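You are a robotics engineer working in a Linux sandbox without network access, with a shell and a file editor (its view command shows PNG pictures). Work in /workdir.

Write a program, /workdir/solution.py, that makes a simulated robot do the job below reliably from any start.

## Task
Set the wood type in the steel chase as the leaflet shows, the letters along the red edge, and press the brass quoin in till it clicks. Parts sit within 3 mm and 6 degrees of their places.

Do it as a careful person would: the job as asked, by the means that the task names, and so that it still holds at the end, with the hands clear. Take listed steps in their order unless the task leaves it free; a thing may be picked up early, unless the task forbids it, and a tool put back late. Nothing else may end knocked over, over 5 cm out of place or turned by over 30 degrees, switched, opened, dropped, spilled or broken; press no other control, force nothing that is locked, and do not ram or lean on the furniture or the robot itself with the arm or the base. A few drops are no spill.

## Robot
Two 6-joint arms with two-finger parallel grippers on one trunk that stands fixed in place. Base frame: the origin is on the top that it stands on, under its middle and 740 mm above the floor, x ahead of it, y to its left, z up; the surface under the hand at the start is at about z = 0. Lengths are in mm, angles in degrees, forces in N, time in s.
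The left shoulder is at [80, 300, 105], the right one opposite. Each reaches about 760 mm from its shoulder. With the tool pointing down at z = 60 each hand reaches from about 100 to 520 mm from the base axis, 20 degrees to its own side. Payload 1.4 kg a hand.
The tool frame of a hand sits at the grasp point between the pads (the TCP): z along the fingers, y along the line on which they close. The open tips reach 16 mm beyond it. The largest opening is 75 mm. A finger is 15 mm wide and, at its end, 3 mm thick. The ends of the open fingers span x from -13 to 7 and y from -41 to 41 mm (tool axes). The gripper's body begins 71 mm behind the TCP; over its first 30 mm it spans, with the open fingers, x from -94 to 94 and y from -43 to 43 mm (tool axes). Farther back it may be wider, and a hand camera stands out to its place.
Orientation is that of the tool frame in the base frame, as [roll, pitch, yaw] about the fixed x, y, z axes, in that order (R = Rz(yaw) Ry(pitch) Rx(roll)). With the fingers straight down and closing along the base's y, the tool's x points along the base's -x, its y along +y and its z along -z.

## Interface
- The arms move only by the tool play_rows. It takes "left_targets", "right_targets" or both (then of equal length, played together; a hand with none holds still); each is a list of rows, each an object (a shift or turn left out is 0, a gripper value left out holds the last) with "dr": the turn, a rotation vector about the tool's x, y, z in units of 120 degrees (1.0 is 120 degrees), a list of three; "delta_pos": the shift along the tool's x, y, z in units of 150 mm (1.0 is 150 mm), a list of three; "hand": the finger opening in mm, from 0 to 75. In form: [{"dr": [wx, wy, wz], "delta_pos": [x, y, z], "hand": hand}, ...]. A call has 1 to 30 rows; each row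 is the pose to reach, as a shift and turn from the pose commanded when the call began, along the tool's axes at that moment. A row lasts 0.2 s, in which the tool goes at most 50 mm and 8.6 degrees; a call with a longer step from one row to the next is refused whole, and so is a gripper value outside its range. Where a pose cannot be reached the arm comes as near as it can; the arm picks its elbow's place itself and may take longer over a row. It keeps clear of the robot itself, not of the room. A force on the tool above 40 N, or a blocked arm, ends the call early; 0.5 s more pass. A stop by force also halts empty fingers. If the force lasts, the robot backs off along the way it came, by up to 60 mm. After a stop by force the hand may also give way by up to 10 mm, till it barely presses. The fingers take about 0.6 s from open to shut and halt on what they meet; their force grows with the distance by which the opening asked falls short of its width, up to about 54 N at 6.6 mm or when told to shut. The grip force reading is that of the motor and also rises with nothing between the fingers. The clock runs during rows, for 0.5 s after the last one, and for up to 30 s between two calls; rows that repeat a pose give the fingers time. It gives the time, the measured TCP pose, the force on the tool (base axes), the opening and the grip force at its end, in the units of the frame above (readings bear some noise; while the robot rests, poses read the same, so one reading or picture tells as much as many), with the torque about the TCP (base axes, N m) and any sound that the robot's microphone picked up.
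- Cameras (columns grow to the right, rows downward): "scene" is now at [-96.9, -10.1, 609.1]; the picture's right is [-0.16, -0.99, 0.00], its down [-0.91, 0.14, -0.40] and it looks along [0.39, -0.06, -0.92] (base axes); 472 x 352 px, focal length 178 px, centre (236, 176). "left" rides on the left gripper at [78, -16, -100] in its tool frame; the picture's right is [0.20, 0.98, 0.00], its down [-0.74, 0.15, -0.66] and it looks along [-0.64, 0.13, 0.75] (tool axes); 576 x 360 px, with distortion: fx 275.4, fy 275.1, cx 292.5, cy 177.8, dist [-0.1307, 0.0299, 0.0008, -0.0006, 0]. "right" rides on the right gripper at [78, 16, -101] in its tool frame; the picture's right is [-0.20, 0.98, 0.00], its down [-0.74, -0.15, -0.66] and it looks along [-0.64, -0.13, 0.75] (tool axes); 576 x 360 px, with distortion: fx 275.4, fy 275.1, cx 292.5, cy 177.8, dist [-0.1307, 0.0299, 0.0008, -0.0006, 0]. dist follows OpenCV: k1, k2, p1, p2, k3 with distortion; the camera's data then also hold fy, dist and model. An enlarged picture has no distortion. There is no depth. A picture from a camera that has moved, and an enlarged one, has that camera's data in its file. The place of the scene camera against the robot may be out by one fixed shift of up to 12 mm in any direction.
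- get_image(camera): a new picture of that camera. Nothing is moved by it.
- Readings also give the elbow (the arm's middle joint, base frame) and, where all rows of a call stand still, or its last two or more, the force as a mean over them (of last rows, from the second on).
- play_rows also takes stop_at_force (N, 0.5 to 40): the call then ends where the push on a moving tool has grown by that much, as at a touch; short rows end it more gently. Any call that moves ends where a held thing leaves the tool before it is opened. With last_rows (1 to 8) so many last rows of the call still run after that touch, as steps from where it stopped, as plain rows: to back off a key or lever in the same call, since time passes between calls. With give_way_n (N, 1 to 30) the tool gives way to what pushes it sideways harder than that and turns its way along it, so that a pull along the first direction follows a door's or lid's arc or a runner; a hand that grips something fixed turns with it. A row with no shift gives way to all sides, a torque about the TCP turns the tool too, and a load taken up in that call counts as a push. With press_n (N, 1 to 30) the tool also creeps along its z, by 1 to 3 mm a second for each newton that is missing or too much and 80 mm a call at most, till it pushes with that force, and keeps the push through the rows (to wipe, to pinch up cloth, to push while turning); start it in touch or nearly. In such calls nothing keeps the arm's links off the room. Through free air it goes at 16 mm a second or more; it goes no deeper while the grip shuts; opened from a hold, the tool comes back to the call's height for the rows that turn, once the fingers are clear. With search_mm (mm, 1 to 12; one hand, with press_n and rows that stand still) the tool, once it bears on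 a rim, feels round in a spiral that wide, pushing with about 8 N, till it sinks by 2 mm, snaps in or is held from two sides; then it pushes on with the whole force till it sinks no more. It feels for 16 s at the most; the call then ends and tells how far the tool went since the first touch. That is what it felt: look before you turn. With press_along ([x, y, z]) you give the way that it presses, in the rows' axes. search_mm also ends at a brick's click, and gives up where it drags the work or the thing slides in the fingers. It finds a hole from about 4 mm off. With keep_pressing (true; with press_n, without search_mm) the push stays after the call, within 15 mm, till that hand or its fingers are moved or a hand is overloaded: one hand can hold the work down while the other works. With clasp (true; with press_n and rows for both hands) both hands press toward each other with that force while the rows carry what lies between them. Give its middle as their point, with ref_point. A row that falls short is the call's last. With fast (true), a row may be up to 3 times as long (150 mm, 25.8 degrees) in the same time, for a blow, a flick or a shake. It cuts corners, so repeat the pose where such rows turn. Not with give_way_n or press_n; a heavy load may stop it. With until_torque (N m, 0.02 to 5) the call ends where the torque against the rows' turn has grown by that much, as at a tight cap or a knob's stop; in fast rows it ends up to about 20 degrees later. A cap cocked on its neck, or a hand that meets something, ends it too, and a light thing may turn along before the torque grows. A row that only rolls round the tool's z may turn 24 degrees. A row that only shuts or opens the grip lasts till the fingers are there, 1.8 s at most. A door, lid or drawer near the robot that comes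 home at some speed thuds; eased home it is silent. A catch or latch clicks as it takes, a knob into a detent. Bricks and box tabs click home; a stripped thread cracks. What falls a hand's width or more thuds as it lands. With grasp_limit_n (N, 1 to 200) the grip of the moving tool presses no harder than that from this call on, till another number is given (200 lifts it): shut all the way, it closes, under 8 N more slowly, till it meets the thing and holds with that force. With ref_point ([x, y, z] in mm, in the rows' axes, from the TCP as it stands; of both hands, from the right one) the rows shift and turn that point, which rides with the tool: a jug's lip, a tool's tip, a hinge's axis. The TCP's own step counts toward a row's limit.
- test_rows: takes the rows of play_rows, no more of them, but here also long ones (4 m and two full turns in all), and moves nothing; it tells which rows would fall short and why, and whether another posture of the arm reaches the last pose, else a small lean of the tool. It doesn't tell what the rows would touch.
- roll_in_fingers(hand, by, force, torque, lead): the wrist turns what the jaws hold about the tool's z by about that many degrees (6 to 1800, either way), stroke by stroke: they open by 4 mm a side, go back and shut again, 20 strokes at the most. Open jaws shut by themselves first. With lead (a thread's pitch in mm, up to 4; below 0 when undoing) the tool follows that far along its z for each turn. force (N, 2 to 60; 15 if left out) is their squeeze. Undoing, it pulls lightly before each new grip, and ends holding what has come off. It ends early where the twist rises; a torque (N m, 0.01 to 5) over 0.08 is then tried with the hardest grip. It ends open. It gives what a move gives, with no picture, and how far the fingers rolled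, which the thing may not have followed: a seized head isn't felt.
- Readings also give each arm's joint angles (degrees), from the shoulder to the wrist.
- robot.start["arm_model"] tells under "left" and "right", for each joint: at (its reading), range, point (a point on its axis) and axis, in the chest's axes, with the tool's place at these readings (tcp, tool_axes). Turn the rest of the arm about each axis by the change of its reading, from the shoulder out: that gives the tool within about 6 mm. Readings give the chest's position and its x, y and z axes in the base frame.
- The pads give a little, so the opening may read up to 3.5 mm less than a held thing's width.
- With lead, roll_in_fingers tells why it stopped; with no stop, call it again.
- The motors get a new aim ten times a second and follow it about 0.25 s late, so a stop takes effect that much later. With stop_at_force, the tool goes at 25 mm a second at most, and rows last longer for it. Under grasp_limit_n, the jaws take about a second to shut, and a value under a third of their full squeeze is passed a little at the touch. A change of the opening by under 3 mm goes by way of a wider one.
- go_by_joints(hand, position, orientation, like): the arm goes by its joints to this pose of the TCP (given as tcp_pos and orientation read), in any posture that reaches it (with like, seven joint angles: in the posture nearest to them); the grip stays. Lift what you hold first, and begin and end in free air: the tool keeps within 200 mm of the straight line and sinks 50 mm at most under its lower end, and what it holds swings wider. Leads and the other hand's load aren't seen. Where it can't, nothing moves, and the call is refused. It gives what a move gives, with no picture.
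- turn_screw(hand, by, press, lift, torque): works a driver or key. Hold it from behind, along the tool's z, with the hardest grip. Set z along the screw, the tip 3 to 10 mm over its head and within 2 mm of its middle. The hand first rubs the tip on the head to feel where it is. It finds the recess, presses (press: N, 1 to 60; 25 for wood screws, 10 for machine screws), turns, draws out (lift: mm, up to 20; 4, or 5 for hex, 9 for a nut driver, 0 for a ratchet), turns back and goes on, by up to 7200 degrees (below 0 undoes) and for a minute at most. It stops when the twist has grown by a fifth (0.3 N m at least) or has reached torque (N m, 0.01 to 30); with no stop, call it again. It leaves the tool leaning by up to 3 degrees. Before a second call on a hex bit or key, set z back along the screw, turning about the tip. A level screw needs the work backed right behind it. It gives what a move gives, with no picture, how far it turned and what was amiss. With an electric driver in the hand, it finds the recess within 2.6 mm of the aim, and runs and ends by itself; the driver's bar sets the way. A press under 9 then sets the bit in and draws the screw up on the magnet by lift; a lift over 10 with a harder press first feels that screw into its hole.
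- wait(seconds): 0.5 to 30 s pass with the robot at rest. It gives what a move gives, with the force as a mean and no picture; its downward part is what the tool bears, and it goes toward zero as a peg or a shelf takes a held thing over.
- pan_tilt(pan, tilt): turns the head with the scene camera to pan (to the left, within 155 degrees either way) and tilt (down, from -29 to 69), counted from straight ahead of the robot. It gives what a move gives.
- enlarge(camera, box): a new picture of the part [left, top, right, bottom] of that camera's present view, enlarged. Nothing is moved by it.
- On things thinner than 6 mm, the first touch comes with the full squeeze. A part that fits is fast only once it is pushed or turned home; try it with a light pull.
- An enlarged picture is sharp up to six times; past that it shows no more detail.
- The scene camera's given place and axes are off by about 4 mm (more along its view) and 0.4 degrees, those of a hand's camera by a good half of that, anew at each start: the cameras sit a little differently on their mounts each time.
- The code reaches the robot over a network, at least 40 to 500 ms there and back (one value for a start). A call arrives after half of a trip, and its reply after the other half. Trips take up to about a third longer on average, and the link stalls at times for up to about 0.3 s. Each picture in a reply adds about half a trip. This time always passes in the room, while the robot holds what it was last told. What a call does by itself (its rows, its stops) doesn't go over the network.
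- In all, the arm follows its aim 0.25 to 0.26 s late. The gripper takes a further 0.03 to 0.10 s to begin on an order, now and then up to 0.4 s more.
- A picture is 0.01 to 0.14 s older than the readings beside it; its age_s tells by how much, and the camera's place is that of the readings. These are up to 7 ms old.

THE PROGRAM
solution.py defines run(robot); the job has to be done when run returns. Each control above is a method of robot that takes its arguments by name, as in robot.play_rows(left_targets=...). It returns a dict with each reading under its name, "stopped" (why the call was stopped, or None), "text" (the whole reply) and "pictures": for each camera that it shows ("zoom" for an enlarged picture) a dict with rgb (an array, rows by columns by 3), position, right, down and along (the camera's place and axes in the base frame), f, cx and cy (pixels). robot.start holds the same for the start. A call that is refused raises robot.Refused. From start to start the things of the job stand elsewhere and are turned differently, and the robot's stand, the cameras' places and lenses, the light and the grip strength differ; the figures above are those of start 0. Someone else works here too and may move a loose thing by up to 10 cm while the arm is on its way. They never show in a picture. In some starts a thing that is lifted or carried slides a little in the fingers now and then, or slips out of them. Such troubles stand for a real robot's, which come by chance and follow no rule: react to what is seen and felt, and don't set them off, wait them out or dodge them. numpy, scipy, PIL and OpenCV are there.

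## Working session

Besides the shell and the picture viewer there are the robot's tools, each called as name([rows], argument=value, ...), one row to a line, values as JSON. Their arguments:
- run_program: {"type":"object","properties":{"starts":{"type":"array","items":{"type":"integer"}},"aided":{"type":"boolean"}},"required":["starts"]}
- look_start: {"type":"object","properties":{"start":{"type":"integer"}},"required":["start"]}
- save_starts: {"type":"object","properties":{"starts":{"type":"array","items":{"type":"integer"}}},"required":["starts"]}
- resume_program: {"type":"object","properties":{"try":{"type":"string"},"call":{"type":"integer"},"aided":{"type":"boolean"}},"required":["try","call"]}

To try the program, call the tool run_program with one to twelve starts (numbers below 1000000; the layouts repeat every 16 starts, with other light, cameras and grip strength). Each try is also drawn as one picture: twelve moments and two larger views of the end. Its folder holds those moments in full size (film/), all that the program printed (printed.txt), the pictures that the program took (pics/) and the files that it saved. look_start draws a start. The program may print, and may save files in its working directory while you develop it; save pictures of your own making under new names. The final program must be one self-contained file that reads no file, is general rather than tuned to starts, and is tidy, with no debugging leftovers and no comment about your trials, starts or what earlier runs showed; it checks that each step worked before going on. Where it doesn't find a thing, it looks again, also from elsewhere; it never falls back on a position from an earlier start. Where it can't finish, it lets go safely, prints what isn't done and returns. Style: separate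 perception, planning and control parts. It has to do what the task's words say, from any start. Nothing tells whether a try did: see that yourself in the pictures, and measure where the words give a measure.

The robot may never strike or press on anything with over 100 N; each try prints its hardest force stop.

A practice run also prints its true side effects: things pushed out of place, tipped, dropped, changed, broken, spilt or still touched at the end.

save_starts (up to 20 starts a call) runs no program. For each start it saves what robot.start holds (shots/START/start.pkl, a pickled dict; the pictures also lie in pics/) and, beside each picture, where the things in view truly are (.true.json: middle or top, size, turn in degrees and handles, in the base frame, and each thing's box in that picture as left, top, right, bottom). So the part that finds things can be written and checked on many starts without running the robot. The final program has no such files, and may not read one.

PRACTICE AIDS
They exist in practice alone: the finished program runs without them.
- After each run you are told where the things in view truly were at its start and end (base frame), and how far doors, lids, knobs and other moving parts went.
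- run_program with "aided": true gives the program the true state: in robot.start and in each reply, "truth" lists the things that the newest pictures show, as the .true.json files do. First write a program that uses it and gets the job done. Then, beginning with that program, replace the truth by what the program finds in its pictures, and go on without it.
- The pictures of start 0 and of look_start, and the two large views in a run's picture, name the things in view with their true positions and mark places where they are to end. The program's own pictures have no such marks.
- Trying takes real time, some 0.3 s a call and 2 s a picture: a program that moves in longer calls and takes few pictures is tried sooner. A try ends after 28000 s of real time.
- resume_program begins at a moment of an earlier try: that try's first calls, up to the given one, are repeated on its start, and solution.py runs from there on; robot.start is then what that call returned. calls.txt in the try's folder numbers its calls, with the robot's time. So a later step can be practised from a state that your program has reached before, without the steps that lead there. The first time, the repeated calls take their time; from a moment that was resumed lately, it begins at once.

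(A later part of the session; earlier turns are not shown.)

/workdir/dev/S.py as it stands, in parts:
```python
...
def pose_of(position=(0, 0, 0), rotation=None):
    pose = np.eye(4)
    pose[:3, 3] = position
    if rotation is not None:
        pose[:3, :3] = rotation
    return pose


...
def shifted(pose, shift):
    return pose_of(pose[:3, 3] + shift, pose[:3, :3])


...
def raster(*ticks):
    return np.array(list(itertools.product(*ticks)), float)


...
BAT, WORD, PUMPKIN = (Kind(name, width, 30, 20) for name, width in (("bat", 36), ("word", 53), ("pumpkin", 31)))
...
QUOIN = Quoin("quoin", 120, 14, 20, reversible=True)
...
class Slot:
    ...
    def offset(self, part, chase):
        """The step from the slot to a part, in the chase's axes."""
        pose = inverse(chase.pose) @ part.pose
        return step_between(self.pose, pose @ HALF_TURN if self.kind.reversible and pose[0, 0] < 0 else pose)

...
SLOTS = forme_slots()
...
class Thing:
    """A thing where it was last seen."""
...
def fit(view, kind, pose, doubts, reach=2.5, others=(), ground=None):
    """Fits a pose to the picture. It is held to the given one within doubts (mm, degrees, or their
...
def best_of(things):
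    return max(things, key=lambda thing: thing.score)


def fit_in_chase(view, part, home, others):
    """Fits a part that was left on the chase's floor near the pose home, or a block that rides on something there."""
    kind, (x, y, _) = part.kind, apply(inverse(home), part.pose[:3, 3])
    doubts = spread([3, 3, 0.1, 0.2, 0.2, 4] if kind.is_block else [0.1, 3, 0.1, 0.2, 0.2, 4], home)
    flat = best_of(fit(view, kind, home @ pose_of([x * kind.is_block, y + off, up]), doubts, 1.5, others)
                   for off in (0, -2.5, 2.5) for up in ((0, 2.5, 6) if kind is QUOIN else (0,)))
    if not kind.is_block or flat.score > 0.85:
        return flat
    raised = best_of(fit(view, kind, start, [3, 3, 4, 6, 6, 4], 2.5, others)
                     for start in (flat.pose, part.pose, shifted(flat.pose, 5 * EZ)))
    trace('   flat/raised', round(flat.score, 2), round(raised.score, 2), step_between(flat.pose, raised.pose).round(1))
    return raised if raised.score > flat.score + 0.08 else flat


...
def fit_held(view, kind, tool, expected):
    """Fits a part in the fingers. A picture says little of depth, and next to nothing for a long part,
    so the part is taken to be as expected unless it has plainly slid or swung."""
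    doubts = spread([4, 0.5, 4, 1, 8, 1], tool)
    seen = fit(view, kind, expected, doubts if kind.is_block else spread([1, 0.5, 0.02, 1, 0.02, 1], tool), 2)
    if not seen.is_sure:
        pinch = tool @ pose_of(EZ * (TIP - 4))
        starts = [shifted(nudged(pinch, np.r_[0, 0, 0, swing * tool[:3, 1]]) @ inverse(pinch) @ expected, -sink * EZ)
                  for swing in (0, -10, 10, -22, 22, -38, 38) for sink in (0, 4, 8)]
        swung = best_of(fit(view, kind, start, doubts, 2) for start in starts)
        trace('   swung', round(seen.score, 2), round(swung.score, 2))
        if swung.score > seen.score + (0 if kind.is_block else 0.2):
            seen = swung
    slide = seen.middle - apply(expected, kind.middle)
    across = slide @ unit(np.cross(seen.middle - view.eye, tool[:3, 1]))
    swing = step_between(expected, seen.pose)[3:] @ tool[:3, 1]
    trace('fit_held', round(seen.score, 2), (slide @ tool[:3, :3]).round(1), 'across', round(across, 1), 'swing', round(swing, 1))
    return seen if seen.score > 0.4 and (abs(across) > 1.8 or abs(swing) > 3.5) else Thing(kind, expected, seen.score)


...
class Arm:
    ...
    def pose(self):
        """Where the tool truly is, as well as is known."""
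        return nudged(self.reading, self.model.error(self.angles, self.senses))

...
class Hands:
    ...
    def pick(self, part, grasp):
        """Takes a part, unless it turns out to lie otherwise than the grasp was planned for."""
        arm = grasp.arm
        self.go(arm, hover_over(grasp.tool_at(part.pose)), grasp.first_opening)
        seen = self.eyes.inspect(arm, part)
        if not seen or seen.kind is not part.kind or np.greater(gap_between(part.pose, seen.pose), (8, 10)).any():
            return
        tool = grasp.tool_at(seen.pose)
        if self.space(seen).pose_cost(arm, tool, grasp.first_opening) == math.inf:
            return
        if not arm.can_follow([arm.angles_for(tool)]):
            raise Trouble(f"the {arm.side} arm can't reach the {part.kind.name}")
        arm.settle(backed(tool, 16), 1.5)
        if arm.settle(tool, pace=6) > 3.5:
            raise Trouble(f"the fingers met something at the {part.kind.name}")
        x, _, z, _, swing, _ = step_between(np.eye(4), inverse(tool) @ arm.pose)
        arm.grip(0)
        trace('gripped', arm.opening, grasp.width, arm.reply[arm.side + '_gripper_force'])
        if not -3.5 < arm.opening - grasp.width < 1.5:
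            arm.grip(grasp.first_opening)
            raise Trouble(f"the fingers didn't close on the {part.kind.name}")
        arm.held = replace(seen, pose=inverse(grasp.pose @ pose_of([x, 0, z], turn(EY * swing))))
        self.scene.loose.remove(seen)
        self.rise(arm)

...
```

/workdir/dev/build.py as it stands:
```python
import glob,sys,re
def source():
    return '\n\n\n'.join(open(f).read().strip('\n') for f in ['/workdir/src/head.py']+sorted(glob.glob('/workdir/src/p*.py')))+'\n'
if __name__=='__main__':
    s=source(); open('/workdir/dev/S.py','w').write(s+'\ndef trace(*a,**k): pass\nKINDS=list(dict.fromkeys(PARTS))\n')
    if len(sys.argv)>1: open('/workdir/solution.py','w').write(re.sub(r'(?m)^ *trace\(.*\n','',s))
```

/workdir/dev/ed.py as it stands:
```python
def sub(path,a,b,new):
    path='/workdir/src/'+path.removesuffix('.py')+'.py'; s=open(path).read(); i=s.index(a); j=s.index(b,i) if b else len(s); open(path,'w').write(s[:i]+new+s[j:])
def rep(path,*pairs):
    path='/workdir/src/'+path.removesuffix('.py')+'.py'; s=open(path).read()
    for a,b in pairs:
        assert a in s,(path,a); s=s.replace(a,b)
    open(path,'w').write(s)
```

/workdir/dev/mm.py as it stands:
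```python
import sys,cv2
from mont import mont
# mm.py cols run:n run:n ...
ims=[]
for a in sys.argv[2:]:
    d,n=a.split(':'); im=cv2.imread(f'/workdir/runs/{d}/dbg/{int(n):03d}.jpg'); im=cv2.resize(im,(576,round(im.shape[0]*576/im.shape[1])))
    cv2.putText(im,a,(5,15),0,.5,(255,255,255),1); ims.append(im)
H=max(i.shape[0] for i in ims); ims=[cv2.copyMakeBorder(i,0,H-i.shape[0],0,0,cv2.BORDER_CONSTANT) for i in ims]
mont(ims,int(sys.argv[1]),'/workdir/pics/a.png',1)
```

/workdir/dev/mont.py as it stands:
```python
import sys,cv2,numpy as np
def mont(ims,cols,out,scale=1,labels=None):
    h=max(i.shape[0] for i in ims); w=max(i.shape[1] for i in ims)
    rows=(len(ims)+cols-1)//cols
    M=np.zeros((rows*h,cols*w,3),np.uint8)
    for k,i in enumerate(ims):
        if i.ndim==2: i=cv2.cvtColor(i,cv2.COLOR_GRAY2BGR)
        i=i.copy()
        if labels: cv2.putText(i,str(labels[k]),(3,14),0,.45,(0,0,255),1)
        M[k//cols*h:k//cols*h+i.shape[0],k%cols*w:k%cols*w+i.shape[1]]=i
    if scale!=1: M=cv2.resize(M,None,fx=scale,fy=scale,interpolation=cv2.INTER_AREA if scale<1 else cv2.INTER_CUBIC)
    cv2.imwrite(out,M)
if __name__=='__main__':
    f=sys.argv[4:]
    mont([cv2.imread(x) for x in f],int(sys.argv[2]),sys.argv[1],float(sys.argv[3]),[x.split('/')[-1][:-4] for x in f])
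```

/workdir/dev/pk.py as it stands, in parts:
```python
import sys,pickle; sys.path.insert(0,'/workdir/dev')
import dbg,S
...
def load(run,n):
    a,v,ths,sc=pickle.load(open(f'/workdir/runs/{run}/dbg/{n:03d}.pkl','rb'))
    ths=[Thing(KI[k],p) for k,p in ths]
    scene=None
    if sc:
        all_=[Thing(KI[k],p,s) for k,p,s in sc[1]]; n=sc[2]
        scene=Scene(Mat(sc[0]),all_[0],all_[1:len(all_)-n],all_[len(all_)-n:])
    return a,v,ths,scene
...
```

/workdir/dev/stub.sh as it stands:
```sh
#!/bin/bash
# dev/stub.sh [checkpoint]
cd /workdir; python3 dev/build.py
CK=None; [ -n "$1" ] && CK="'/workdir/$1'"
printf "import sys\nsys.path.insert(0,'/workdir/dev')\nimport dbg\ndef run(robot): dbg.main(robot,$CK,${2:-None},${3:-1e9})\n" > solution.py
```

```bash
cd /workdir; for r in 86 73 64 71 77; do echo == $r; grep -E "in row|level/amiss" runs/031_start$r/trace.txt | awk '{ if ($2=="in") printf "%s:%s ", $4,$5; else printf "(L%s) ", $3 }'; echo; grep -E "level/amiss" runs/031_start$r/trace.txt | cut -c1-120; done; grep -B14 -A3 "met something" runs/031_start73/trace.txt | cut -c1-170; echo; grep -B10 -A8 "met something" runs/031_start64/trace.txt | cut -c1-170
```

```text
== 86
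Y:0.87 K:0.86 O:0.87 O:0.84 P:0.85 S:0.86 (L0.6) strip:0.6 bat:0.87 word:0.79 pumpkin:0.85 (L0.71) strip:0.71 
[425]    level/amiss 0.6 [ 0.   0.3 -0.   0.  -0.  -0.5] 0.31 [ 4.  -0.1  4.5  0.  -4.3  0.1] 
[682]    level/amiss 0.71 [ 0.   0.4  0.   0.  -0.  -0. ] 0.3 [ 4.3 -0.5  4.5  0.  -4.3  0.1] 
== 73
Y:0.8 K:0.81 O:0.82 O:0.78 P:0.81 S:0.82 (L0.56) strip:0.56 bat:0.82 word:0.75 pumpkin:0.85 (L0.58) strip:0.58 
[561]    level/amiss 0.56 [ 0.   0.3  0.   0.   0.  -0.6] 0.25 [-4.6 -0.4  4.5  0.   4.3 -0.4] 
[762]    level/amiss 0.58 [ 0.   0.4 -0.   0.  -0.   0. ] 0.3 [ 3.6 -0.4  4.5  0.  -4.3 -0.1] 
== 64
Y:0.79 K:0.81 O:0.8 O:0.79 P:0.78 S:0.8 (L0.62) strip:0.62 bat:0.82 word:0.75 pumpkin:0.84 (L0.66) strip:0.66 
[498]    level/amiss 0.62 [ 0.   1.   0.   0.  -0.  -0.2] 0.28 [-4.5 -0.3  4.5 -0.   4.3  0.2] 
[707]    level/amiss 0.66 [ 0.   0.8  0.   0.  -0.  -0.1] 0.27 [ 4.2 -0.7  4.5 -0.  -4.3 -0.3] 
== 71
Y:0.85 K:0.83 O:0.85 O:0.84 P:0.81 S:0.85 (L0.59) strip:0.59 bat:0.87 word:0.79 pumpkin:0.85 (L0.58) strip:0.58 
[420]    level/amiss 0.59 [ 0.   0.1 -0.   0.  -0.  -0.5] 0.3 [ 3.2 -0.3  4.5  0.  -4.3  0.2] 
[629]    level/amiss 0.58 [ 0.   0.4  0.   0.  -0.   0.1] 0.33 [ 0.2  3.6  4.  90.   0.2  0.2] 
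== 77
Y:0.86 K:0.82 O:0.81 O:0.82 P:0.81 S:0.83 (L0.61) strip:0.61 bat:0.86 word:0.86 pumpkin:0.84 (L0.53) strip:0.53 
[330]    level/amiss 0.61 [ 0.   0.2 -0.   0.  -0.  -0.1] 0.3 [ 3.5 -0.2  4.5  0.  -4.3  0.3] 
[524]    level/amiss 0.53 [ 0.  -0.7 -0.   0.  -0.  -0.3] 0.28 [-1.3  3.1  4.  90.  -0.2 -0.3] 
[589] look right (array([-0.1,  0.3,  0.1]), True) 
[590]    settle 0 [ 0.1 -0.6  0.1  0.2  0.  -0.1] 
[591]    settle 0 [-0.4 -0.6  1.  -0.2 -0.2 -0.1] 
[592] pushed [ 1.   1.   0.3 -0.2 -0.4 -0.1] [-1.5 -1.1  0.3] 
[594] look right (array([ 0.5, -1. ,  0. ]), True) 
[594] chase 0.65 [-0.16 -0.04 -0.   -0.    0.    0.01] #81
[595] check bat 0.88 [ 0.5 -0.7  0.   0.1  0.   0. ] #82
[595] step 7 bat 0.7 1 
[595] step 8 word None 0 
[595] == move word [220. 363.  14.] left [268. 113.  16.] 9.3 lean 9 0 
[600] look left (array([0.7, 0.9, 0.6]), True) 
[601] inspect word 0.88 [-0.1 -0.   0.4 -0.8 -0.5  0. ] #83
[603]    settle 0 [-1.5  0.1 -2.3  0.1  0.5  0.3] 
[608]    settle 3 [ 3.   0.4  2.3  0.  -0.6 -0.1] 
[608] TROUBLE the fingers met something at the word 
[610] step 8 word None 0 
[610] == move word [220. 363.  15.] left [268. 113.  16.] 9.5 lean 5 0 
[613] look left (array([ 0.7, -0.1, -0.3]), True) 

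[414]    in row P 0.78 [ 0.2 -0.5 -0.  -0.   0.  -0.8] 
[414]    flat/raised 0.8 0.8 [ 0.5  0.2 -0.   0.8 -1.3  0.4] 
[414]    in row S 0.8 [ 0.3  0.1 -0.   0.   0.   0. ] 
[414] step 6 strip None 0 
[414] == move strip [421.  63.  15.] left [305.  53.  15.] 6.6 lean 10 0 
[419] look left (array([-0.4, -1. ,  0. ]), True) 
[420] inspect strip 0.76 [ 0.6  0.1  0.  -0.  -0.1 -0.1] #51
[420] rival strip 0.77 [ 0.6  0.1  0.  -0.  -0.1 -0.1] #52
[425]    settle 3 [-1.  -0.8  1.7 -0.1  0.2  0. ] 
[430]    settle 3 [-3.1  0.6 -1.8  0.5  0.8 -0.2] 
[430] TROUBLE the fingers met something at the strip 
[432] step 6 strip None 0 
[432] == move strip [421.  63.  15.] left [305.  53.  15.] 7.0 lean 20 0 
[435] look left (array([ 0.2, -0.3, -0.3]), True) 
[436] inspect strip 0.78 [-0.5  0.1 -0.1  0.   0.1  0. ] #53
[436] rival strip 0.78 [-0.5  0.1 -0.1  0.   0.1  0. ] #54
[438]    settle 0 [-1.  -0.2 -1.  -0.  -0.1  0.2] 
[440]    settle 1 [ 0.3  0.1  0.1  0.  -0.  -0. ] 
[441] gripped 6.8 8.0 54.0 
```

```bash
cd /workdir && grep -B16 -A22 "has turned" runs/031_start86/trace.txt | cut -c1-170; echo; grep -B6 -A10 "no hand can" runs/031_start73/trace.txt | cut -c1-170
```

```text
[555] inspect pumpkin 0.91 [ 0.  -0.  -0.  -0.  -0.2  0. ] #78
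[555] seed [ 110. -305.   20.] 0.24 pumpkin 0.3 [  95. -297.   10.] 0 
[556] TEST 1 right hand would fall short: row 1 (row 1: the arm would meet the robot's body; short by 6.0 mm and 0.0 degrees; no clear posture reaches the last pose from 
[556] TROUBLE the right arm can't reach the pumpkin 
[557] step 9 pumpkin None 0 
[557] == move pumpkin [ 163. -306.   15.] right [ 370. -254.   16.] 11.0 lean 35 -27 
[560] look right (array([-0.4, -0.6,  0.1]), True) 
[561] inspect pumpkin 0.9 [-0.1 -0.3 -0.1 -0.   0.2 -0.1] #79
[563]    settle 0 [-0.  -0.7  0.9  0.   0.1 -0.2] 
[564]    settle 0 [-0.7 -0.2 -0.3  0.1  0.4 -0.4] 
[565] gripped 28.9 30.0 59.1 
[569] look right (array([ 0.1, -0.4,  0.3]), True) 
[570]    swung 0.41 0.43 
[570] fit_held 0.43 [-3.7 -0.1 -3. ] across 4.7 swing -38.9 
[570] held pumpkin 0.43 28.9 #80
[570] seed [ 356. -218.   20.] 0.24 pumpkin 0.0 [ 371. -203.   16.] 0 
[570] TROUBLE the pumpkin has turned in the fingers 
[575] look right (array([ 0. ,  0.3, -0. ]), True) 
[576]    swung 0.49 0.93 
[576] fit_held 0.93 [8.4 0.4 6. ] across -10.2 swing 37.1 
[576] held pumpkin 0.93 28.9 #81
[576] seed [ 361. -248.   20.] 0.58 pumpkin 0.09 [ 368. -255.   16.] 0 
[576] seed [ 379. -248.   20.] 0.41 pumpkin 0.1 [ 363. -256.   16.] 0 
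[576] seed [ 347. -249.   20.] 0.18 pumpkin 0.14 [ 362. -257.   16.] 0 
[576] TROUBLE the place for the pumpkin isn't free 
[581] look right (array([0.4, 0.2, 0.3]), True) 
[582] fit_held 0.92 [-0. -0.  0.] across -0.0 swing 0.1 
[582] held pumpkin 0.92 28.9 #82
[583]    settle 0 [ 0.1 -0.5  0.7 -0.  -0.3  0.1] 
[587] step 9 pumpkin None 0 
[587] == move pumpkin [ 391. -232.   16.] right set 1.8 lean 0 0.0 
[590] look right (array([ 0.1, -0. , -0. ]), True) 
[591] inspect pumpkin 0.92 [-0.6 -0.5  0.  -0.  -0.   0.5] #83
[593]    settle 0 [-0.2  0.9 -0.8 -0.3 -0.1  0.2] 
[596]    settle 2 [-0.1  0.4 -0.6  0.   0.1 -0.1] 
[597] gripped 29.0 30 58.5 
[602] look right (array([-0. ,  0.2,  0.2]), True) 
[602] chase 0.67 [ 0.14  0.4  -0.    0.    0.    0.02] #84
[603] fit_held 0.89 [-1.6 -0.4 -0.6] across 1.6 swing -0.9 

[691] step 9 pumpkin None 0 
[696] look right (array([0.1, 0.2, 0.2]), True) 
[697]    flat/raised 0.12 0.14 [ 1.5 -0.2  3.8 -5.1 -5.2  0.2] 
[697]    flat/raised 0.84 0.85 [-0.1 -1.1  1.2  0.1  0.1 -0. ] 
[697] seed [ 254. -101.   20.] 0.85 pumpkin 0.84 [252. -92.  19.] 0 
[697] scan [252. -92.   6.] 1 [] #98
[697] TROUBLE no hand can take hold of the pumpkin 
[698] step 9 pumpkin 10.0 0 
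[701] look right (array([0.2, 0.2, 0.1]), True) 
[706]    settle 3 [-1.  -0.1 -0.9 -0.2 -0.1  0.1] 
[710]    settle 3 [ 0.2  0.4  0.6 -0.1 -0.   0. ] 
[711] pushed [ 2.2  1.2  0.9 -0.2 -0.2 -0.2] [-0.2 -0.6  0.2] 
[713] look right (array([ 0. , -0.5,  0. ]), True) 
[713] chase 0.71 [-0.13 -0.08 -0.    0.    0.    0.11] #99
[714] check pumpkin 0.89 [ 0.3 -0.1  0.1  0.1  0.1 -0.2] #100
[714] step 9 pumpkin 0.1 1 
[717] look right (array([-0.4, -0. ,  0.5]), True) 
```

```bash
cd /workdir && grep -B16 "^\[691\] step" runs/031_start73/trace.txt | cut -c1-170;  python3 dev/mm.py 2 031_start86:80 031_start86:81 031_start73:97 031_start73:96
```

```text
[671] look right (array([-0.7,  0.6, -0.1]), True) 
[672] inspect pumpkin 0.91 [-0.8 -0.   0.  -0.1  0.  -1.5] #93
[674]    settle 0 [-0.5 -0.4  1.9 -0.1 -0.  -0.1] 
[677]    settle 2 [-0.7  0.2 -1.3 -0.1  0.1 -0. ] 
[678] gripped 29.3 30 54.5 
[682] look right (array([-0.1,  0.4,  0.2]), True) 
[682] chase 0.68 [ 0.01  0.26 -0.    0.    0.   -0.15] #94
[683] fit_held 0.87 [ 1.4 -0.   0.3] across -1.3 swing -1.1 
[683] held pumpkin 0.87 28.8 #95
[684]    settle 0 [-0.2  0.6  0.8  0.1  0.1  0.2] 
[685]    settle 0 [-0.3  0.3  1.  -0.2  0.1  0.3] 
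[686] down [-2.4 -8.7  0.1  0.2  0.3 -0. ] [1.1 0.9 4.8] 
[690] look right (array([ 0.3, -0.3, -0.3]), True) 
[690] chase 0.71 [ 0.    0.03 -0.    0.    0.   -0.03] #96
[691]    flat/raised 0.58 0.71 [  0.4  -6.3   0.2 -12.2  -1.6  -0.4] 
[691] check pumpkin 0.71 [  3.2  -9.9   0.2   1.6 -12.2  -0.1] #97
[691] step 9 pumpkin None 0 
```

View /workdir/pics/a.png

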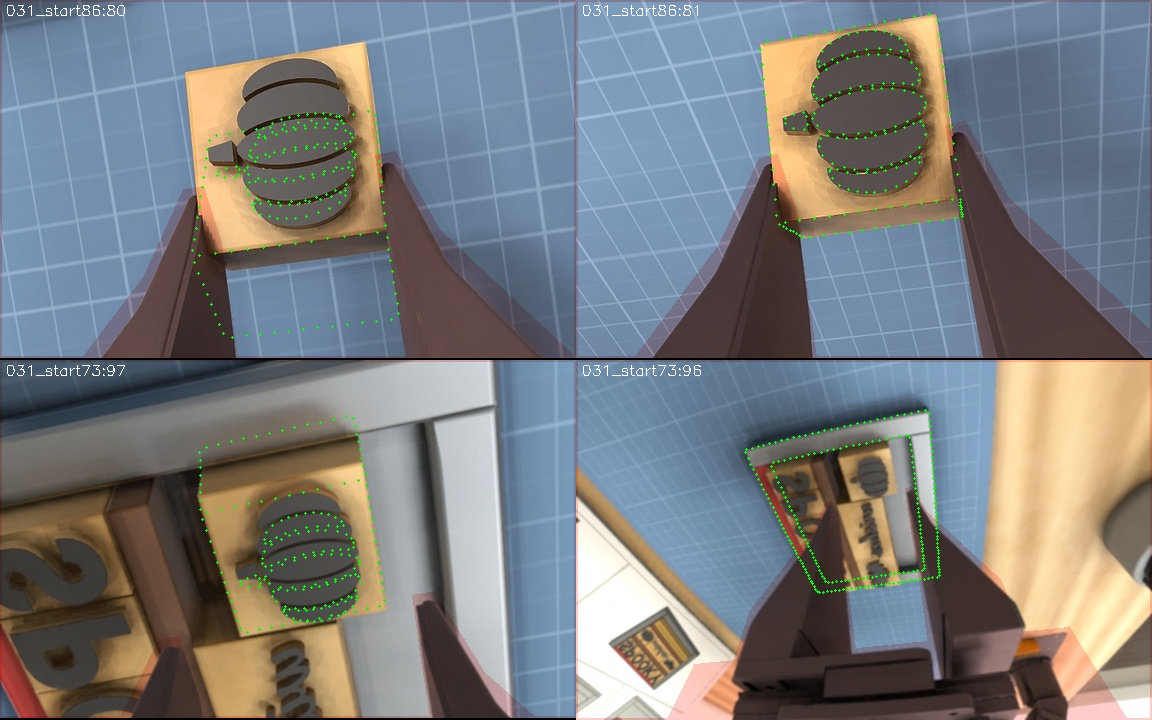

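```bash
cd /workdir && cat > /tmp/e.py <<'E'
import sys; sys.path.insert(0,'/workdir/dev')
from ed import *
rep('p3_things',
('''    flat = best_of(fit(view, kind, home @ pose_of([x * kind.is_block, y + off, up]), doubts, 1.5, others)
                   for off in (0, -2.5, 2.5) for up in ((0, 2.5, 6) if kind is QUOIN else (0,)))
''','''    starts = raster((x, 0, 3) if kind.is_block else [0], (y, y - 2.5, y + 2.5), (0, 2.5, 6) if kind is QUOIN else [0])
    flat = best_of(fit(view, kind, home @ pose_of(start), doubts, 1.5, others) for start in starts)
'''),
('''        swung = best_of(''','''        starts += [shifted(expected, tool[:3, :3] @ [x, 0, z]) for x in (-7, -3.5, 3.5, 7) for z in (0, 4) if kind.is_block]
        swung = best_of('''))
rep('p9_hands',('the fingers met something at the {part.kind.name}',"the hand didn't get to the {part.kind.name}"))
E
python3 /tmp/e.py; python3 dev/build.py; cat > /tmp/t.py <<'E'
import sys; sys.path.insert(0,'/workdir/dev')
from pk import *
a,v,ths,sc=load('031_start73',97)
home=sc.chase.pose@SLOTS[9].pose
s=fit_in_chase(v,Thing(PUMPKIN,home@pose_of([-2.4,-8.7,0])),home,sc.things); print(s.score,SLOTS[9].offset(s,sc.chase))
E
python3 /tmp/t.py; dev/stub.sh "" "(0.3,())"
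```

```text
0.902972692403484 [  0.62 -10.34   0.06   0.05   0.1    0.46]
```

run_program(starts=[65,66,68,72])

```text
start 65: the program ran to its end; ended at 989 s after 871 calls; force stops 0; side effects: none; picture: runs/032_start65/film.png
truly, at the start (base frame, mm): letter y block middle [249.0, -539.0, 18.0], turned 99.0 degrees; letter k block middle [148.0, -66.0, 14.0], turned -154.0 degrees; letter o block middle [383.0, -344.0, 18.0], turned 9.0 degrees; letter o block middle [358.0, -141.0, 18.0], turned -159.0 degrees; letter p block middle [432.0, -221.0, 18.0], turned -84.0 degrees; letter s block middle [433.0, -163.0, 18.0], turned -175.0 degrees; bat block middle [171.0, -480.0, 18.0], turned -148.0 degrees; word block middle [196.0, 183.0, 18.0], turned -168.0 degrees; pumpkin block middle [332.0, -400.0, 18.0], turned -91.0 degrees; spacing strip middle [421.0, -24.0, 15.0], turned -54.0 degrees; spacing strip middle [409.0, -456.0, 15.0], turned 43.0 degrees; spring quoin middle [157.0, 65.0, 14.0], turned -73.0 degrees; type project board middle [315.0, -205.0, 3.0], turned -90.0 degrees; type leaflet middle [592.0, -245.0, 133.0], turned -90.0 degrees; steel chase middle [265.0, -205.0, 12.0], turned -90.0 degrees
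truly, at the end (base frame, mm): letter y block middle [296.0, -156.0, 21.0], turned -90.0 degrees; letter k block middle [296.0, -178.0, 21.0], turned -90.0 degrees; letter o block middle [296.0, -219.0, 21.0], turned -90.0 degrees; letter o block middle [296.0, -199.0, 21.0], turned -90.0 degrees; letter p block middle [296.0, -238.0, 21.0], turned -90.0 degrees; letter s block middle [296.0, -256.0, 21.0], turned -90.0 degrees; bat block middle [259.0, -162.0, 21.0], turned -90.0 degrees; word block middle [259.0, -207.0, 21.0], turned -90.0 degrees; pumpkin block middle [259.0, -249.0, 21.0], turned -90.0 degrees; spacing strip middle [278.0, -204.0, 18.0], turned -90.0 degrees; spacing strip middle [240.0, -205.0, 18.0], turned -90.0 degrees; spring quoin middle [228.0, -205.0, 19.0], turned -90.0 degrees; steel chase middle [265.0, -205.0, 12.0], turned -90.0 degrees; type project board middle [315.0, -205.0, 3.0], turned -90.0 degrees; type leaflet middle [592.0, -245.0, 133.0], turned -90.0 degrees
Going on after this: the Y slipped out of the right hand.
Going on after this: the O slipped out of the right hand.
Going on after this: the word slipped out of the right hand.
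Going on after this: the pumpkin slipped out of the right hand.
Going on after this: the strip slipped out of the right hand.
The forme is set, and the quoin has clicked.
calls 871 cpu 95 MB 533

start 66: the program ran to its end; ended at 988 s after 862 calls; force stops 0; side effects: none; picture: runs/032_start66/film.png
truly, at the start (base frame, mm): letter y block middle [266.0, -288.0, 18.0], turned 27.0 degrees; letter k block middle [262.0, 213.0, 18.0], turned -52.0 degrees; letter o block middle [158.0, -101.0, 16.0], turned -49.0 degrees; letter o block middle [182.0, 231.0, 18.0], turned -104.0 degrees; letter p block middle [365.0, 112.0, 18.0], turned -170.0 degrees; letter s block middle [107.0, -129.0, 12.0], turned -63.0 degrees; bat block middle [112.0, 33.0, 12.0], turned 25.0 degrees; word block middle [451.0, -17.0, 18.0], turned 82.0 degrees; pumpkin block middle [444.0, -93.0, 18.0], turned 172.0 degrees; spacing strip middle [383.0, 208.0, 15.0], turned 136.0 degrees; spacing strip middle [136.0, -207.0, 13.0], turned 27.0 degrees; spring quoin middle [301.0, 353.0, 16.0], turned -174.0 degrees; type project board middle [315.0, -5.0, 3.0], turned -90.0 degrees; steel chase middle [265.0, -5.0, 12.0], turned -90.0 degrees; type leaflet middle [590.0, -5.0, 133.0], turned -90.0 degrees
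truly, at the end (base frame, mm): letter y block middle [295.0, 44.0, 21.0], turned -90.0 degrees; letter k block middle [295.0, 22.0, 21.0], turned -90.0 degrees; letter o block middle [296.0, 1.0, 21.0], turned -90.0 degrees; letter o block middle [296.0, -19.0, 21.0], turned -90.0 degrees; letter p block middle [296.0, -38.0, 21.0], turned -90.0 degrees; letter s block middle [265.0, -163.0, 15.0], turned -105.0 degrees; bat block middle [112.0, 33.0, 12.0], turned 25.0 degrees; word block middle [451.0, -17.0, 18.0], turned 82.0 degrees; pumpkin block middle [444.0, -93.0, 18.0], turned 172.0 degrees; spacing strip middle [383.0, 208.0, 15.0], turned 136.0 degrees; spacing strip middle [136.0, -207.0, 13.0], turned 27.0 degrees; spring quoin middle [301.0, 353.0, 16.0], turned -174.0 degrees; steel chase middle [265.0, -5.0, 12.0], turned -90.0 degrees; type project board middle [315.0, -5.0, 3.0], turned -90.0 degrees
Going on after this: the Y slipped out of the right hand.
Going on after this: the place for the Y isn't free.
Going on after this: the S slipped out of the right hand.
Going on after this: the place for the S isn't free.
Going on after this: the S has turned in the fingers.
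Going on after this: the place for the S isn't free.
Going on after this: the S has turned in the fingers.
Not done. Not set: S, strip, bat, word, pumpkin, strip, quoin
calls 862 cpu 95 MB 527

start 68: the program ran to its end; ended at 1218 s after 865 calls; force stops 0; side effects: none; picture: runs/032_start68/film.png
truly, at the start (base frame, mm): letter y block middle [169.0, 238.0, 18.0], turned 28.0 degrees; letter k block middle [451.0, -35.0, 18.0], turned 105.0 degrees; letter o block middle [152.0, 106.0, 15.0], turned 80.0 degrees; letter p block middle [348.0, 303.0, 18.0], turned -113.0 degrees; letter s block middle [432.0, 96.0, 18.0], turned 1.0 degrees; bat block middle [318.0, -166.0, 18.0], turned -4.0 degrees; word block middle [419.0, 330.0, 18.0], turned -133.0 degrees; pumpkin block middle [171.0, -229.0, 18.0], turned 14.0 degrees; spacing strip middle [308.0, 493.0, 15.0], turned -110.0 degrees; spacing strip middle [366.0, 113.0, 15.0], turned -114.0 degrees; spring quoin middle [364.0, 452.0, 16.0], turned 94.0 degrees; type project board middle [315.0, 95.0, 3.0], turned -90.0 degrees; steel chase middle [265.0, 95.0, 12.0], turned -90.0 degrees; type leaflet middle [590.0, 86.0, 133.0], turned -92.0 degrees
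truly, at the end (base frame, mm): letter y block middle [296.0, 144.0, 21.0], turned -90.0 degrees; letter k block middle [296.0, 122.0, 21.0], turned -90.0 degrees; letter o block middle [296.0, 101.0, 21.0], turned 90.0 degrees; letter o block middle [296.0, 81.0, 21.0], turned 90.0 degrees; letter p block middle [296.0, 62.0, 21.0], turned -90.0 degrees; letter s block middle [296.0, 44.0, 21.0], turned -90.0 degrees; bat block middle [259.0, 137.0, 21.0], turned -90.0 degrees; word block middle [259.0, 93.0, 21.0], turned -90.0 degrees; pumpkin block middle [259.0, 50.0, 21.0], turned -90.0 degrees; spacing strip middle [240.0, 96.0, 18.0], turned 90.0 degrees; spacing strip middle [278.0, 95.0, 18.0], turned -90.0 degrees; spring quoin middle [228.0, 95.0, 19.0], turned -90.0 degrees; steel chase middle [265.0, 95.0, 12.0], turned -90.0 degrees; type project board middle [315.0, 95.0, 3.0], turned -90.0 degrees
Going on after this: the Y slipped out of the left hand.
Going on after this: the P slipped out of the left hand.
Going on after this: the S slipped out of the left hand.
Going on after this: the bat slipped out of the left hand.
Going on after this: the bat has shifted in the fingers.
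Going on after this: the chase isn't where it was.
The strip and its row couldn't be made sure of.
Going on after this: the pumpkin slipped out of the right hand.
The forme is set, and the quoin has clicked.
calls 865 cpu 91 MB 528

start 72: the program ran to its end; ended at 1451 s after 1185 calls; force stops 0; side effects: none; picture: runs/032_start72/film.png
truly, at the start (base frame, mm): letter y block middle [283.0, 72.0, 18.0], turned -97.0 degrees; letter k block middle [191.0, 547.0, 18.0], turned -105.0 degrees; letter o block middle [440.0, 0.0, 18.0], turned 151.0 degrees; letter o block middle [177.0, 219.0, 18.0], turned 81.0 degrees; letter p block middle [377.0, 445.0, 18.0], turned -169.0 degrees; bat block middle [146.0, 43.0, 15.0], turned 171.0 degrees; word block middle [373.0, 506.0, 18.0], turned 85.0 degrees; pumpkin block middle [454.0, 56.0, 18.0], turned -145.0 degrees; spacing strip middle [441.0, 424.0, 15.0], turned -103.0 degrees; spacing strip middle [295.0, -136.0, 15.0], turned -19.0 degrees; spring quoin middle [373.0, 242.0, 16.0], turned -76.0 degrees; type project board middle [315.0, 195.0, 3.0], turned -90.0 degrees; type leaflet middle [592.0, 271.0, 133.0], turned -91.0 degrees; steel chase middle [265.0, 195.0, 12.0], turned -90.0 degrees
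truly, at the end (base frame, mm): letter y block middle [296.0, 244.0, 21.0], turned -90.0 degrees; letter k block middle [296.0, 222.0, 21.0], turned -90.0 degrees; letter o block middle [296.0, 181.0, 21.0], turned 90.0 degrees; letter o block middle [296.0, 201.0, 21.0], turned 90.0 degrees; letter p block middle [296.0, 162.0, 21.0], turned -90.0 degrees; letter s block middle [296.0, 144.0, 21.0], turned -90.0 degrees; bat block middle [259.0, 238.0, 21.0], turned -90.0 degrees; word block middle [259.0, 193.0, 21.0], turned -90.0 degrees; pumpkin block middle [259.0, 151.0, 21.0], turned -90.0 degrees; spacing strip middle [278.0, 195.0, 18.0], turned 90.0 degrees; spacing strip middle [240.0, 195.0, 18.0], turned -90.0 degrees; spring quoin middle [228.0, 195.0, 19.0], turned -90.0 degrees; steel chase middle [265.0, 195.0, 12.0], turned -90.0 degrees; type project board middle [315.0, 195.0, 3.0], turned -90.0 degrees; type leaflet middle [592.0, 271.0, 133.0], turned -91.0 degrees
Going on after this: the O slipped out of the right hand.
Going on after this: the S slipped out of the left hand.
Going on after this: the S slipped out of the left hand.
Going on after this: the bat slipped out of the left hand.
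Going on after this: the bat slipped out of the left hand.
Going on after this: the word slipped out of the left hand.
Going on after this: the pumpkin slipped out of the left hand.
Going on after this: the strip slipped out of the left hand.
Going on after this: the fingers didn't close on the strip.
The forme is set, and the quoin has clicked.
calls 1185 cpu 124 MB 605
```

```bash
cd /workdir; awk '/DROP S/{f=1} f' runs/032_start66/trace.txt | grep -vE "settle|look |seed|step " | cut -c1-150 | head -90
```

```text
[340] DROP S 5 7 
[341] TROUBLE the S slipped out of the right hand 
[345] chase 0.78 [ 0.1   0.22 -0.    0.   -0.   -0.04] #51
[346] row #52
[346]    in row Y 0.86 [ 0.3 -0.6  0.   0.   0.   0.2] 
[346]    flat/raised 0.83 0.83 [ 0.6  0.2 -0.4  0.2 -0.7  0.1] 
[346]    in row K 0.83 [ 0.4 -0.7 -0.   0.   0.   0.1] 
[346]    flat/raised 0.83 0.85 [ 0.8  0.1 -0.8  0.2 -0.2  0.2] 
[346]    in row O 0.83 [ 0.2 -0.7 -0.  -0.   0.   0.3] 
[346]    flat/raised 0.81 0.81 [ 0.3  0.  -0.6  0.1  0.4  0.2] 
[346]    in row O 0.81 [ 0.2 -0.6 -0.  -0.  -0.   0. ] 
[346]    in row P 0.86 [ 0.3 -0.6 -0.   0.   0.  -0.7] 
[350] scan [259. -24.   6.] 1 ['S'] #53
[370] survey 15 [] #54
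[370] == move S [ 104. -118.    8.] right [ 268. -166.   14.] 15.0 lean 10 0 
[376] inspect S 0.55 [-0.5 -0.1  0.  -0.  -0.   0.7] #55
[376] rival S 0.55 [-0.4 -0.1  0.  -0.  -0.   0.7] #56
[384] gripped 26.7 28.0 57.1 
[389]    swung 0.57 0.66 
[389] fit_held 0.66 [ 2.5  0.2 -1.4] across -1.4 swing -2.5 
[389] held S 0.66 26.7 #57
[397] == move S [ 267. -166.   14.] right [ 388. -166.   16.] 9.3 lean 38 0 
[401] inspect S 0.33 [-1.9 -0.6  0.   0.  -0.   0.1] #58
[401] rival S 0.6 [ -21.2   -0.4    0.    -0.2 -180.     0. ] #59
[401] == move S [ 266. -167.   15.] right [ 268. -166.   14.] 17.9 lean 0 0 
[405] inspect S 0.6 [-0.7  0.  -0.  -0.  -0.   0.2] #60
[405] rival S 0.6 [-0.7  0.  -0.  -0.  -0.   0.2] #61
[410] gripped 27.0 28.0 57.1 
[415]    swung 0.67 0.67 
[415] fit_held 0.67 [-3.   0.1  1.4] across 1.7 swing 1.9 
[415] held S 0.67 27.0 #62
[422] == move S [ 268. -165.   14.] right [ 268. -166.   14.] 17.7 lean 0 0 
[426] inspect S 0.66 [ 1.   1.4  0.  -0.  -0.  -0.3] #63
[426] rival S 0.66 [ 1.   1.4  0.  -0.  -0.  -0.3] #64
[434] gripped 22.4 23.0 56.8 
[439]    swung 0.57 0.62 
[439] fit_held 0.62 [-2.   0.3  0.6] across 1.3 swing -6.3 
[439] held S 0.62 22.4 #65
[446] == move S [ 267. -166.   14.] right [ 268. -166.   14.] 17.7 lean 0 0 
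[450] inspect S 0.59 [-1.1  0.4 -0.  -0.  -0.   0.3] #66
[450] rival S 0.59 [ -1.1   0.4  -0.   89.5 156.1  -0. ] #67
[454] gripped 22.0 23.0 57.1 
[459]    swung 0.58 0.62 
[459] fit_held 0.62 [ 0.1  0.4 -0.6] across 0.3 swing -10.2 
[459] held S 0.62 22.0 #68
[464] == move S [ 268. -167.   14.] right [ 268. -166.   14.] 17.7 lean 0 0 
[468] inspect S 0.6 [-0.7  0.2  0.  -0.  -0.  -0.1] #69
[468] rival S 0.62 [-0.7  0.2 -0.  -0.  -0.  -0.3] #70
[474] gripped 22.0 23.0 56.9 
[479]    swung 0.57 0.61 
[479] fit_held 0.61 [ 0.   0.4 -0.4] across 0.2 swing -8.5 
[479] held S 0.61 22.0 #71
[487] == move S [ 269. -166.   14.] right [ 268. -166.   14.] 17.7 lean 0 0 
[491] inspect S 0.61 [-0.1  0.2  0.  -0.  -0.  -0.2] #72
[491] rival S 0.61 [ -0.1   0.2   0.   90.3 155.7   0. ] #73
[495] gripped 22.1 23.0 56.9 
[500]    swung 0.55 0.61 
[500] fit_held 0.61 [-0.6  0.4 -0. ] across 0.5 swing -9.0 
[500] held S 0.61 22.1 #74
[506] == move S [ 267. -166.   14.] right [ 268. -166.   14.] 17.7 lean 0 0 
[510] inspect S 0.6 [ 0.2 -0.6 -0.  -0.  -0.  -0. ] #75
[510] rival S 0.6 [  10.2   16.7    0.     0.    -0.  -180. ] #76
[514] gripped 22.2 23.0 57.1 
[519]    swung 0.57 0.58 
[519] fit_held 0.58 [-1.2  0.2 -0.5] across 1.3 swing -1.6 
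[519] held S 0.58 22.2 #77
[526] == move S [ 268. -167.   14.] right [ 268. -166.   14.] 17.7 lean 0 0 
[530] inspect S 0.59 [-1.1  1.  -0.  -0.  -0.  -0.6] #78
[530] rival S 0.59 [-1.1  1.  -0.  -0.  -0.  -0.6] #79
[534] gripped 22.3 23.0 57.2 
[539]    swung 0.57 0.62 
[539] fit_held 0.62 [-1.4  0.3  0.1] across 1.1 swing -6.3 
[539] held S 0.62 22.3 #80
[548] == move S [ 269. -167.   14.] right [ 268. -166.   14.] 17.7 lean 0 0 
[552] inspect S 0.6 [-1.4  1.3 -0.  -0.  -0.   0.1] #81
[552] rival S 0.6 [-1.4  1.3  0.  -0.  -0.   0.1] #82
[558] gripped 22.1 23.0 57.6 
[563]    swung 0.57 0.58 
[563] fit_held 0.58 [-0.6  0.3  0.3] across 0.4 swing -7.3 
[563] held S 0.58 22.1 #83
[570] == move S [ 269. -167.   14.] right [ 268. -166.   14.] 17.7 lean 0 0 
[574] inspect S 0.65 [-0.8  1.2 -0.  -0.  -0.  -0.2] #84
[574] rival S 0.65 [-0.8  1.1 -0.  -0.  -0.  -0.2] #85
[578] gripped 22.4 23.0 57.1 
[583]    swung 0.56 0.61 
[583] fit_held 0.61 [-1.2  0.3  0.4] across 0.8 swing -7.1 
[583] held S 0.61 22.3 #86
[588] == move S [ 268. -166.   14.] right [ 268. -166.   14.] 17.7 lean 0 0 
[592] inspect S 0.58 [-1.9 -0.3 -0.  -0.  -0.   0.9] #87
[592] rival S 0.58 [-1.9 -0.3 -0.  -0.  -0.   0.9] #88
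```

```bash
cd /workdir && python3 dev/mm.py 3 032_start66:55 032_start66:57 032_start66:58 032_start66:60 032_start66:62 032_start66:63 032_start66:65 032_start66:66 032_start66:68; python3 - <<'E'
import cv2
im=cv2.imread('/workdir/pics/a.png'); cv2.imwrite('/workdir/pics/a.png',cv2.resize(im,None,fx=.8,fy=.8,interpolation=cv2.INTER_AREA))
E
```

```text
(no output)
```

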